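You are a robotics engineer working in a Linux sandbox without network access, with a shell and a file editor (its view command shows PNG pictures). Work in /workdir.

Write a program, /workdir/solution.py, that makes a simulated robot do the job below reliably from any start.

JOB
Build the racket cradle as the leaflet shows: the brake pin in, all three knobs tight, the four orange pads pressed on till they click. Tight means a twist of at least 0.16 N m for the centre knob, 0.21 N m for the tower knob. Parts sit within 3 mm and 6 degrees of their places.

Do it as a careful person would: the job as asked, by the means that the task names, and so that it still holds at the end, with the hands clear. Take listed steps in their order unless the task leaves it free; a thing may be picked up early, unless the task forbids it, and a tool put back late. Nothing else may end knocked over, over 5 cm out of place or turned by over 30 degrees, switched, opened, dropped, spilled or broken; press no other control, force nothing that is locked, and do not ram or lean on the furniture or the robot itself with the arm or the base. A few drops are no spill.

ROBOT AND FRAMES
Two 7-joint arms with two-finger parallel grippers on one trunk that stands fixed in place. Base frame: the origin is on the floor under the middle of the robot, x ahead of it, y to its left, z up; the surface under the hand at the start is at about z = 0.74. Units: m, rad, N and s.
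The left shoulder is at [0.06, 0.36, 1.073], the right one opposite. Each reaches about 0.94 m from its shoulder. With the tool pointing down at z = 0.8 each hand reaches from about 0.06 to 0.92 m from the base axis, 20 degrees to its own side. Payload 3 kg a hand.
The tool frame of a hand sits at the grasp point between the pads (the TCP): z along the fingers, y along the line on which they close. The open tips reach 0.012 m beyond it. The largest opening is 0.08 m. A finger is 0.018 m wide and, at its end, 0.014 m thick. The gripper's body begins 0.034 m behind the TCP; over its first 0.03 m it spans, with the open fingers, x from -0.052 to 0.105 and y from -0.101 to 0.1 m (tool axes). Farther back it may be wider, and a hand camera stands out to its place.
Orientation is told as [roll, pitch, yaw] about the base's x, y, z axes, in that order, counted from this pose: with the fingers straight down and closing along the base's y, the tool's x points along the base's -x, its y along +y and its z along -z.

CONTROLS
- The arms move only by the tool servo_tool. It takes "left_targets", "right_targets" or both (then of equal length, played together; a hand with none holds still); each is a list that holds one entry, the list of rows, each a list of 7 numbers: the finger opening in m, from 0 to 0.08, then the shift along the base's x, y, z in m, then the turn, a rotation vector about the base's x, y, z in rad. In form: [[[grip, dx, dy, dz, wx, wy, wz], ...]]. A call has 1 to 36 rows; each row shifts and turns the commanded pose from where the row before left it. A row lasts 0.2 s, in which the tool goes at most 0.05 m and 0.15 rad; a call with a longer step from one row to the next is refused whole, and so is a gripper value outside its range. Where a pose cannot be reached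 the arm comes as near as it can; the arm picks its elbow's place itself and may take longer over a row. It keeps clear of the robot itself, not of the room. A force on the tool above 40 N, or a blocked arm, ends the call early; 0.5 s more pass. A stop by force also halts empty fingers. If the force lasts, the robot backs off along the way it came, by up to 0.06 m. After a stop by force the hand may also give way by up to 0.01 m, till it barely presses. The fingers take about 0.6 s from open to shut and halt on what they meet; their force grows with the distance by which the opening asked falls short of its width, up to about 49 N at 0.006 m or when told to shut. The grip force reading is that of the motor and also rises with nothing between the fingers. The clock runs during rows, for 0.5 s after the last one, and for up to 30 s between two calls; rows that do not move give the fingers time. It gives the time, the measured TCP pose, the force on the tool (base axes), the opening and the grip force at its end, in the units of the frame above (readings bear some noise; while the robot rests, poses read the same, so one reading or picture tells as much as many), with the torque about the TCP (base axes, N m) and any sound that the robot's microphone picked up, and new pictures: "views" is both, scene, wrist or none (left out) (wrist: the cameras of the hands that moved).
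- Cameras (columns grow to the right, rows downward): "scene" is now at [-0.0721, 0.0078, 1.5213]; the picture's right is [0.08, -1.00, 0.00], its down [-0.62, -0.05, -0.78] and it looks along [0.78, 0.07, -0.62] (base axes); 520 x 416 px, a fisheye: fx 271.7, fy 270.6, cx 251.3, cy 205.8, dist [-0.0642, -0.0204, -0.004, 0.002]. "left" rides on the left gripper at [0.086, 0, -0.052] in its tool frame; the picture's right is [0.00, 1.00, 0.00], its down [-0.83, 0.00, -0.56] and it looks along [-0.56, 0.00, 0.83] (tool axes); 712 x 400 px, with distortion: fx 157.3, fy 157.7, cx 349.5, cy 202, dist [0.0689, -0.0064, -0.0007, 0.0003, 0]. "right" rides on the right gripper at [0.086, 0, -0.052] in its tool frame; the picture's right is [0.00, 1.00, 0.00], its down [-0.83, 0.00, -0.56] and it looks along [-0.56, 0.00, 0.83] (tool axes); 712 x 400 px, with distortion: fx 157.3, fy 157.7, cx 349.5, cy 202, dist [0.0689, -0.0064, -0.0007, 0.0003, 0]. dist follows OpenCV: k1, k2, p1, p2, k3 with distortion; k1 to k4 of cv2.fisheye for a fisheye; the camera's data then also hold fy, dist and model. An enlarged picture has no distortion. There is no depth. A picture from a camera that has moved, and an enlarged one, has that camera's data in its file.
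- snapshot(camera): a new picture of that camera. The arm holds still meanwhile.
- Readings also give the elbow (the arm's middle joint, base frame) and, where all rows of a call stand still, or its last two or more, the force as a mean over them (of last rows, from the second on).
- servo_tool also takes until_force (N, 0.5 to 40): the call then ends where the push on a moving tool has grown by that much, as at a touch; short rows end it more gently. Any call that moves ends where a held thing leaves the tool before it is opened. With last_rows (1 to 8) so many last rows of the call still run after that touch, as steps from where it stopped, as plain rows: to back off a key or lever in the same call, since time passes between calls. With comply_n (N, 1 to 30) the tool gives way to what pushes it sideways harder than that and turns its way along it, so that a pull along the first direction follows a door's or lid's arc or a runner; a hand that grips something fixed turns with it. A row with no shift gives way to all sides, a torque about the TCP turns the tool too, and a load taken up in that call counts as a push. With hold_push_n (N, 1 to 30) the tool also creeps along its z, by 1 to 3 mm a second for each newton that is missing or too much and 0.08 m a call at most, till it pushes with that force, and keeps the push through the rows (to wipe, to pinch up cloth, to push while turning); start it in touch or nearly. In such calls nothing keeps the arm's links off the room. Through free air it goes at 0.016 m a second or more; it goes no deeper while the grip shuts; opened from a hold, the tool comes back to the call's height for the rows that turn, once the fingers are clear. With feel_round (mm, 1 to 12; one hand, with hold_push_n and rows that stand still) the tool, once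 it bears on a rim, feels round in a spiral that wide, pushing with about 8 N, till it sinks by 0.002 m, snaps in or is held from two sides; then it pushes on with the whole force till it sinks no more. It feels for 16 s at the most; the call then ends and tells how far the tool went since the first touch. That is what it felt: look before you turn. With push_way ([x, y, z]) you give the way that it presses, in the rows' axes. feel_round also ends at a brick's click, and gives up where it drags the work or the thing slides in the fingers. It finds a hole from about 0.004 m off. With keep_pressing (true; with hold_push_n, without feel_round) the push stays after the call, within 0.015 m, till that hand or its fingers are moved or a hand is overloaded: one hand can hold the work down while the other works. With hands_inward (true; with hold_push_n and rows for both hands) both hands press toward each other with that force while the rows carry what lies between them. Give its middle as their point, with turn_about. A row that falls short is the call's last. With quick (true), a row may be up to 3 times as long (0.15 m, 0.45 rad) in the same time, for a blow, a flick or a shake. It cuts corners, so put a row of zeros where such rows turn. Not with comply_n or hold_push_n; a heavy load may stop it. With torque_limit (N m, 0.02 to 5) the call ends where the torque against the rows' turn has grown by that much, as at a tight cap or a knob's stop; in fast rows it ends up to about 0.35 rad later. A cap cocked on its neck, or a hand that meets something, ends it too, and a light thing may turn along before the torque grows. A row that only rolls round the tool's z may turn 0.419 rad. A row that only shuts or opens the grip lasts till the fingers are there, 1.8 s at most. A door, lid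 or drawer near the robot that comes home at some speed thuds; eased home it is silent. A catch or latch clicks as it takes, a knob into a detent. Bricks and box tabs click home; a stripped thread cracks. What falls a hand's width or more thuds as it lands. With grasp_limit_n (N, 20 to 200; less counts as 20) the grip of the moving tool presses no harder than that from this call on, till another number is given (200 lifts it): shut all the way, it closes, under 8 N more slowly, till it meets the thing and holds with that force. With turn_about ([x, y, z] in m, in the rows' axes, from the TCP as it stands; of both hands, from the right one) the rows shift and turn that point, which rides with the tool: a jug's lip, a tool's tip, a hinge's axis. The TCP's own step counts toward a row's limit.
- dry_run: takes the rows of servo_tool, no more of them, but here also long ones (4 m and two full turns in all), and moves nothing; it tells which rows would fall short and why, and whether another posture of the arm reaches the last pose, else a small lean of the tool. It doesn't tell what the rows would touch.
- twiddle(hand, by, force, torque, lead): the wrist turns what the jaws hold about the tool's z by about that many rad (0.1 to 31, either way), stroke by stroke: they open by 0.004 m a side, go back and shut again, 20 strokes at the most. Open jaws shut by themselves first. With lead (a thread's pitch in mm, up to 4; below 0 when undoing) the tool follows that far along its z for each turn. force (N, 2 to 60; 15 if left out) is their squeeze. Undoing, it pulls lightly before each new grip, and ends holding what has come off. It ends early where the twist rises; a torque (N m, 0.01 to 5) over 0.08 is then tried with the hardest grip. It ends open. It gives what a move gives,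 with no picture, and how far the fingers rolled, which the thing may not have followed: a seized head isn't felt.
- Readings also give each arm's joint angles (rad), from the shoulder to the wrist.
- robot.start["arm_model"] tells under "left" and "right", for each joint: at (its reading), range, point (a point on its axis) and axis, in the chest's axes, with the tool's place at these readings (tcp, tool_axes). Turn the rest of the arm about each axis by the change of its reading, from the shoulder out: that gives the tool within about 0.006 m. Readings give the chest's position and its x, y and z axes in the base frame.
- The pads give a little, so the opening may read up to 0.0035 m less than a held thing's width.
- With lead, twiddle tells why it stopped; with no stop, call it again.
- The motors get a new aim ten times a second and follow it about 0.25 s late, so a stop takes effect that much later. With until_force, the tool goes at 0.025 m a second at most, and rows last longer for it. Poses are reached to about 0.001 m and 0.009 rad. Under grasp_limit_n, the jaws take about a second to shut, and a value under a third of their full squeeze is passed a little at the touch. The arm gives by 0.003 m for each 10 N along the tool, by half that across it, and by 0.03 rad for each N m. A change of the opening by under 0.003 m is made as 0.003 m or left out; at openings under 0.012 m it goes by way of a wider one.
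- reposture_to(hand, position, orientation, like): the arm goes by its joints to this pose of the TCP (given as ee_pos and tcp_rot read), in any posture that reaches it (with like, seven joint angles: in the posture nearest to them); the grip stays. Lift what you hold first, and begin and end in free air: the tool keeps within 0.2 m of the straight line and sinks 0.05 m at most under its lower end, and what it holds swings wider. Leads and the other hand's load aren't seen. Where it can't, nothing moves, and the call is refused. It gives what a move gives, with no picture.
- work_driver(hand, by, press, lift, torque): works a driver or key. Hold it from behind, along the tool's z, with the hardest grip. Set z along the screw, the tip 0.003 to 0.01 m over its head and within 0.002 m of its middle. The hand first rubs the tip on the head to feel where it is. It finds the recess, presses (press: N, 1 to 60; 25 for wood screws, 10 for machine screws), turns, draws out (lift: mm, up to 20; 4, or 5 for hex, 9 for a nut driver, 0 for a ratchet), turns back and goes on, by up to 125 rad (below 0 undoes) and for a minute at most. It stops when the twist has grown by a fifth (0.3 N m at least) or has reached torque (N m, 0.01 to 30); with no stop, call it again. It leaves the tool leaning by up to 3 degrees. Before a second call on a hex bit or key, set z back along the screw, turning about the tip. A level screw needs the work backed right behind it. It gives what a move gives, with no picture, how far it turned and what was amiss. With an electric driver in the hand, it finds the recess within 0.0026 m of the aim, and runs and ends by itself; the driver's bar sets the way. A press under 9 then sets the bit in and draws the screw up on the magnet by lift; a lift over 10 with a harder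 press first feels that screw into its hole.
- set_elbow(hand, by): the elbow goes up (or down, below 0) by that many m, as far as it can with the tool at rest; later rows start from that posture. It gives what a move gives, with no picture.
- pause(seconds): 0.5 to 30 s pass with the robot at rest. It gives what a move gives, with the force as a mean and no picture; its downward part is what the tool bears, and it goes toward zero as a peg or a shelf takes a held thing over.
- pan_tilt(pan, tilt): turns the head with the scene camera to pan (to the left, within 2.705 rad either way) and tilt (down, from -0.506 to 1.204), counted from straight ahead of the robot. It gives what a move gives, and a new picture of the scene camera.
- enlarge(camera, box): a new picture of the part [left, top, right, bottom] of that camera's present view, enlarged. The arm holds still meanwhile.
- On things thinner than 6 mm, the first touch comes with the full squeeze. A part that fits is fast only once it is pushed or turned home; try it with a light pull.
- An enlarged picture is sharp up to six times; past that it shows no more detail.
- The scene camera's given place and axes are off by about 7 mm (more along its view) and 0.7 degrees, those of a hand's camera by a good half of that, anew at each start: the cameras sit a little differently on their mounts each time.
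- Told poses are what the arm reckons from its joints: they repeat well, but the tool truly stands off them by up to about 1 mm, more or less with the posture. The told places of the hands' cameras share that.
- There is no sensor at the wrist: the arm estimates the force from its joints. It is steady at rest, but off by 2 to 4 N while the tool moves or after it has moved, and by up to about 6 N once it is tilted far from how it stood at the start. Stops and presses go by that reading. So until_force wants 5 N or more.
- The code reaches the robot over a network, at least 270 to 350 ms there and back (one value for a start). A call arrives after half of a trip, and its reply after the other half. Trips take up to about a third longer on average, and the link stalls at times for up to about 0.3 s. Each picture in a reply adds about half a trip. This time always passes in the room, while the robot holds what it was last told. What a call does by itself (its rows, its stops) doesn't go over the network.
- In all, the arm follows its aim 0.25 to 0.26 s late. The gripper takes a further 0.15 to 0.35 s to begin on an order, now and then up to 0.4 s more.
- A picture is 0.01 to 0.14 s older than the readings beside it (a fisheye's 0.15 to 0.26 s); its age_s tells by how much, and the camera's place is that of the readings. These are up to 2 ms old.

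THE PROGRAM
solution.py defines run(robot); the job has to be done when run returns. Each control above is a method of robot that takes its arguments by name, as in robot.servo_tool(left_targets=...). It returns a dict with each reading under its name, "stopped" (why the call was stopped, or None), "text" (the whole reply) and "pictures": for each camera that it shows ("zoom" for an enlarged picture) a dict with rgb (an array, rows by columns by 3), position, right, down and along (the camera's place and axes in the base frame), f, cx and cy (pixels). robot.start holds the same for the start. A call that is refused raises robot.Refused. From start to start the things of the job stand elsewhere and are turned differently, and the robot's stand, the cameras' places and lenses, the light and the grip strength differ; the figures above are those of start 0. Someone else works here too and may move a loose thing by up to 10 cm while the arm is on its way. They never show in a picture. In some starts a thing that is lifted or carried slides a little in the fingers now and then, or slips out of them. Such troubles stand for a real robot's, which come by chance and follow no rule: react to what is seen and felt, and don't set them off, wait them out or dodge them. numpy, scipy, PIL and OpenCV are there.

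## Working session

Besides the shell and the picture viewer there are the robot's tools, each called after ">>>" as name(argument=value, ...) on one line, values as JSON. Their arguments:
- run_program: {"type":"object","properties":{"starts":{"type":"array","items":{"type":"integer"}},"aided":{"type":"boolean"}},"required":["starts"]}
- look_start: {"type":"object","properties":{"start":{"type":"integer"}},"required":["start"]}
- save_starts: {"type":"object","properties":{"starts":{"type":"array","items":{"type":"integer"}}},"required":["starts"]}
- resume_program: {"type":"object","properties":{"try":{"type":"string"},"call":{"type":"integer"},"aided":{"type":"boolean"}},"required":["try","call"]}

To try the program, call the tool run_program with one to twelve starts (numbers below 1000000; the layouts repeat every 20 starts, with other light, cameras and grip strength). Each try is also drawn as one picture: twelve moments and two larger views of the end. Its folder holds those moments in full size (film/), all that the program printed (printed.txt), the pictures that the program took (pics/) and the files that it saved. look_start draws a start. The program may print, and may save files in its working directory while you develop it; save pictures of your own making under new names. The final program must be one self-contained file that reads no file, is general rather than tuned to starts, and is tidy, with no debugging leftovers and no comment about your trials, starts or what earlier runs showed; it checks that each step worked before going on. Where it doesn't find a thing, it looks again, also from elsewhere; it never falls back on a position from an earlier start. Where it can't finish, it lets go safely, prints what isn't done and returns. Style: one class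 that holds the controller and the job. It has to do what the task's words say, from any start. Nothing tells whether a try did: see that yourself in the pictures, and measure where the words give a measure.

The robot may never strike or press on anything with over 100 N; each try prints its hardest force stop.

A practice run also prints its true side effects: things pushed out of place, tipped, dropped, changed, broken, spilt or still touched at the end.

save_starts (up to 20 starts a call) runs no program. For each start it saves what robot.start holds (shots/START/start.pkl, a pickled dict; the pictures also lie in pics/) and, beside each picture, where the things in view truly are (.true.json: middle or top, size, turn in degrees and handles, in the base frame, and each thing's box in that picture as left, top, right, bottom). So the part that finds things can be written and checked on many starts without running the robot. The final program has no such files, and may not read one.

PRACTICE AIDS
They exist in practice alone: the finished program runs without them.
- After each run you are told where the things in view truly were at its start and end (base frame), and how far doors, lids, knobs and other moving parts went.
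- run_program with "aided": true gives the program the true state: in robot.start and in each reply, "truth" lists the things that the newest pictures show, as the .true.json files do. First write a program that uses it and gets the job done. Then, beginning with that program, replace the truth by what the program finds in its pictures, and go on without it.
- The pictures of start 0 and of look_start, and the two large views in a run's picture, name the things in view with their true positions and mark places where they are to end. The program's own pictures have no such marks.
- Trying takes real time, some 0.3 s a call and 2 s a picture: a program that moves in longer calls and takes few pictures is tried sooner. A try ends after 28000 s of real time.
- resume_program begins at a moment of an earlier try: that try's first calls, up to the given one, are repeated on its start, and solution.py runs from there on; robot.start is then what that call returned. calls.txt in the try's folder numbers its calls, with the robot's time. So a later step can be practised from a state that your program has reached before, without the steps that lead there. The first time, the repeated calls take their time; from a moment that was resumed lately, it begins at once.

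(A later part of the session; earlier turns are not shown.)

>>> run_program(starts=[9,13,14,16], aided=true)

```text
start 9: the program ran to its end; ended at 1732 s after 655 calls; force stops 0; side effects: none; picture: runs/025_start9/film.png
truly, at the start (base frame, m): cradle base middle [0.518, 0.03, 0.78], turned -90.0 degrees; thrust ring middle [0.702, -0.205, 0.752], turned 90.0 degrees; turntable bar middle [0.728, 0.119, 0.79], turned -80.0 degrees; brake pin middle [0.702, -0.27, 0.776], turned 90.0 degrees; tower block middle [0.638, -0.157, 0.773], turned 60.0 degrees; shoulder arm middle [0.711, 0.449, 0.776], turned 2.0 degrees; head support middle [0.488, 0.554, 0.775], turned -53.0 degrees; tower block middle [0.614, -0.302, 0.773], turned 106.0 degrees; shoulder arm middle [0.596, 0.445, 0.776], turned 2.0 degrees; head support middle [0.5, 0.426, 0.775], turned -48.0 degrees; centre knob middle [0.702, -0.14, 0.757], turned 90.0 degrees; tower knob middle [0.576, -0.156, 0.757], turned -35.0 degrees; shoulder pad middle [0.483, -0.127, 0.761], turned 90.0 degrees; shoulder pad middle [0.483, -0.179, 0.761], turned 90.0 degrees; tower knob middle [0.616, -0.233, 0.757], turned 102.0 degrees; shoulder pad middle [0.534, -0.215, 0.761], turned -89.0 degrees
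truly, at the end (base frame, m): cradle base middle [0.518, 0.03, 0.78], turned -90.0 degrees; thrust ring middle [0.518, 0.03, 0.784], turned -177.0 degrees; turntable bar middle [0.518, 0.031, 0.839], turned -92.0 degrees; brake pin middle [0.516, -0.024, 0.793], turned 115.0 degrees; tower block middle [0.524, 0.18, 0.826], turned 87.0 degrees; shoulder arm middle [0.513, -0.099, 0.879], turned -92.0 degrees; head support middle [0.524, 0.17, 0.888], turned 89.0 degrees; tower block middle [0.514, -0.118, 0.826], turned 86.0 degrees; shoulder arm middle [0.523, 0.16, 0.879], turned 87.0 degrees; head support middle [0.514, -0.109, 0.888], turned -94.0 degrees; centre knob middle [0.518, 0.03, 0.81], turned 105.0 degrees; tower knob middle [0.513, -0.129, 0.882], turned -142.0 degrees; shoulder pad middle [0.433, 0.13, 0.906], turned 103.0 degrees; shoulder pad middle [0.603, -0.068, 0.905], turned -170.0 degrees; tower knob middle [0.524, 0.191, 0.882], turned 106.0 degrees; shoulder pad middle [0.427, -0.06, 0.905], turned -118.0 degrees
pad: the right arm stopped: it fell short; trying again
The cradle is built.
calls 655 clock 1732 cpu 63 MB 189

start 13: the program ran to its end; ended at 574 s after 246 calls; force stops 0; side effects: none; picture: runs/025_start13/film.png
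truly, at the start (base frame, m): cradle base middle [0.707, 0.061, 0.78], turned -108.0 degrees; thrust ring middle [0.852, -0.205, 0.752], turned 90.0 degrees; turntable bar middle [0.899, 0.112, 0.79], turned -93.0 degrees; brake pin middle [0.706, -0.202, 0.757], turned 25.0 degrees; tower block middle [0.778, -0.228, 0.773], turned -159.0 degrees; shoulder arm middle [0.873, 0.441, 0.776], turned -6.0 degrees; head support middle [0.667, 0.515, 0.775], turned -96.0 degrees; tower block middle [0.775, -0.289, 0.773], turned -168.0 degrees; shoulder arm middle [0.759, 0.452, 0.776], turned -6.0 degrees; head support middle [0.657, 0.411, 0.775], turned -96.0 degrees; centre knob middle [0.852, -0.14, 0.757], turned 90.0 degrees; tower knob middle [0.695, -0.13, 0.757], turned -137.0 degrees; shoulder pad middle [0.603, -0.191, 0.761], turned -6.0 degrees; shoulder pad middle [0.658, -0.195, 0.761], turned -121.0 degrees; tower knob middle [0.705, -0.255, 0.757], turned 90.0 degrees; shoulder pad middle [0.617, -0.257, 0.761], turned 10.0 degrees
truly, at the end (base frame, m): cradle base middle [0.707, 0.061, 0.78], turned -108.0 degrees; thrust ring middle [0.706, 0.061, 0.784], turned 113.0 degrees; turntable bar middle [0.847, 0.109, 0.79], turned -79.0 degrees; brake pin middle [0.704, -0.203, 0.757], turned 25.0 degrees; tower block middle [0.627, -0.146, 0.773], turned -120.0 degrees; shoulder arm middle [0.873, 0.441, 0.776], turned -6.0 degrees; head support middle [0.667, 0.515, 0.775], turned -96.0 degrees; tower block middle [0.775, -0.289, 0.773], turned -168.0 degrees; shoulder arm middle [0.759, 0.452, 0.776], turned -6.0 degrees; head support middle [0.657, 0.411, 0.775], turned -96.0 degrees; centre knob middle [0.852, -0.14, 0.757], turned 90.0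 degrees; tower knob middle [0.626, -0.237, 0.763], turned 138.0 degrees; shoulder pad middle [0.603, -0.191, 0.761], turned -5.0 degrees; shoulder pad middle [0.658, -0.195, 0.761], turned -121.0 degrees; tower knob middle [0.705, -0.255, 0.757], turned 90.0 degrees; shoulder pad middle [0.617, -0.257, 0.761], turned 9.0 degrees
bar: the left arm finds no way; trying again
bar: the left arm finds no way; trying again
bar: the fingers met something on their way to the bar; trying again
bar: the left arm finds no way; trying again
bar: the fingers met something on their way to the bar; trying again
bar: the left arm finds no way; trying again
bar: the fingers met something on their way to the bar; trying again
bar: the left arm finds no way; trying again
Stopped: the bar could not be put on. Not done: bar, pin, centre knob, block, block, arm, arm, support, support, tower knob, tower knob, pad, pad, pad, pad.
calls 246 clock 574 cpu 45 MB 190

start 14: the program ran to its end; ended at 2015 s after 701 calls; force stops 0; side effects: none; picture: runs/025_start14/film.png
truly, at the start (base frame, m): cradle base middle [0.614, 0.221, 0.78], turned -28.0 degrees; thrust ring middle [0.802, -0.155, 0.752], turned 90.0 degrees; turntable bar middle [0.838, 0.155, 0.79], turned -84.0 degrees; brake pin middle [0.784, -0.239, 0.757], turned 75.0 degrees; tower block middle [0.73, -0.099, 0.773], turned -90.0 degrees; shoulder arm middle [0.792, 0.58, 0.776], turned -7.0 degrees; head support middle [0.582, 0.568, 0.775], turned -92.0 degrees; tower block middle [0.73, -0.209, 0.773], turned -90.0 degrees; shoulder arm middle [0.678, 0.511, 0.776], turned -2.0 degrees; head support middle [0.579, 0.481, 0.775], turned -49.0 degrees; centre knob middle [0.802, -0.09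, 0.757], turned 90.0 degrees; tower knob middle [0.74, -0.157, 0.757], turned -3.0 degrees; shoulder pad middle [0.606, -0.072, 0.761], turned -118.0 degrees; shoulder pad middle [0.659, -0.254, 0.761], turned 117.0 degrees; tower knob middle [0.655, -0.205, 0.757], turned 90.0 degrees; shoulder pad middle [0.668, -0.128, 0.761], turned 64.0 degrees
truly, at the end (base frame, m): cradle base middle [0.614, 0.221, 0.78], turned -28.0 degrees; thrust ring middle [0.615, 0.221, 0.784], turned 21.0 degrees; turntable bar middle [0.614, 0.222, 0.839], turned 152.0 degrees; brake pin middle [0.663, 0.195, 0.792], turned -33.0 degrees; tower block middle [0.745, 0.151, 0.826], turned -26.0 degrees; shoulder arm middle [0.499, 0.283, 0.879], turned 151.0 degrees; head support middle [0.49, 0.287, 0.888], turned 148.0 degrees; tower block middle [0.482, 0.291, 0.826], turned -29.0 degrees; shoulder arm middle [0.728, 0.161, 0.879], turned -27.0 degrees; head support middle [0.737, 0.157, 0.888], turned -32.0 degrees; centre knob middle [0.614, 0.221, 0.81], turned 21.0 degrees; tower knob middle [0.472, 0.297, 0.882], turned -32.0 degrees; shoulder pad middle [0.657, 0.099, 0.905], turned -110.0 degrees; shoulder pad middle [0.488, 0.189, 0.905], turned 152.0 degrees; tower knob middle [0.755, 0.147, 0.882], turned 85.0 degrees; shoulder pad middle [0.572, 0.343, 0.905], turned 106.0 degrees
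The cradle is built.
calls 701 clock 2014 cpu 54 MB 190

start 16: the program ran to its end; ended at 1870 s after 671 calls; force stops 0; side effects: none; picture: runs/025_start16/film.png
truly, at the start (base frame, m): cradle base middle [0.646, 0.141, 0.78], turned -61.0 degrees; thrust ring middle [0.752, -0.155, 0.752], turned 90.0 degrees; turntable bar middle [0.817, 0.171, 0.79], turned -91.0 degrees; brake pin middle [0.731, -0.211, 0.757], turned -19.0 degrees; tower block middle [0.667, -0.146, 0.773], turned -157.0 degrees; shoulder arm middle [0.736, 0.542, 0.776], turned 2.0 degrees; head support middle [0.523, 0.588, 0.775], turned -88.0 degrees; tower block middle [0.68, -0.209, 0.773], turned -90.0 degrees; shoulder arm middle [0.621, 0.538, 0.776], turned 2.0 degrees; head support middle [0.526, 0.483, 0.775], turned -88.0 degrees; centre knob middle [0.752, -0.09, 0.757], turned 90.0 degrees; tower knob middle [0.63, -0.084, 0.757], turned -130.0 degrees; shoulder pad middle [0.505, -0.036, 0.753], turned 61.0 degrees; shoulder pad middle [0.601, -0.137, 0.761], turned -179.0 degrees; tower knob middle [0.582, -0.219, 0.757], turned 16.0 degrees; shoulder pad middle [0.559, -0.163, 0.761], turned -64.0 degrees
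truly, at the end (base frame, m): cradle base middle [0.646, 0.141, 0.78], turned -61.0 degrees; thrust ring middle [0.646, 0.141, 0.784], turned 129.0 degrees; turntable bar middle [0.645, 0.14, 0.839], turned -61.0 degrees; brake pin middle [0.673, 0.093, 0.792], turned 132.0 degrees; tower block middle [0.573, 0.271, 0.826], turned -61.0 degrees; shoulder arm middle [0.708, 0.026, 0.879], turned -62.0 degrees; head support middle [0.577, 0.262, 0.888], turned 115.0 degrees; tower block middle [0.718, 0.01, 0.826], turned -63.0 degrees; shoulder arm middle [0.583, 0.254, 0.879], turned 118.0 degrees; head support middle [0.714, 0.018, 0.888], turned -65.0 degrees; centre knob middle [0.646, 0.141, 0.81], turned 30.0 degrees; tower knob middle [0.568, 0.28, 0.882], turned 144.0 degrees; shoulder pad middle [0.614, 0.015, 0.905], turned 40.0 degrees; shoulder pad middle [0.677, 0.265, 0.905], turned -164.0 degrees; tower knob middle [0.723, 0.0, 0.882], turned -20.0 degrees; shoulder pad middle [0.522, 0.181, 0.905], turned -31.0 degrees
The cradle is built.
calls 671 clock 1870 cpu 58 MB 187
```

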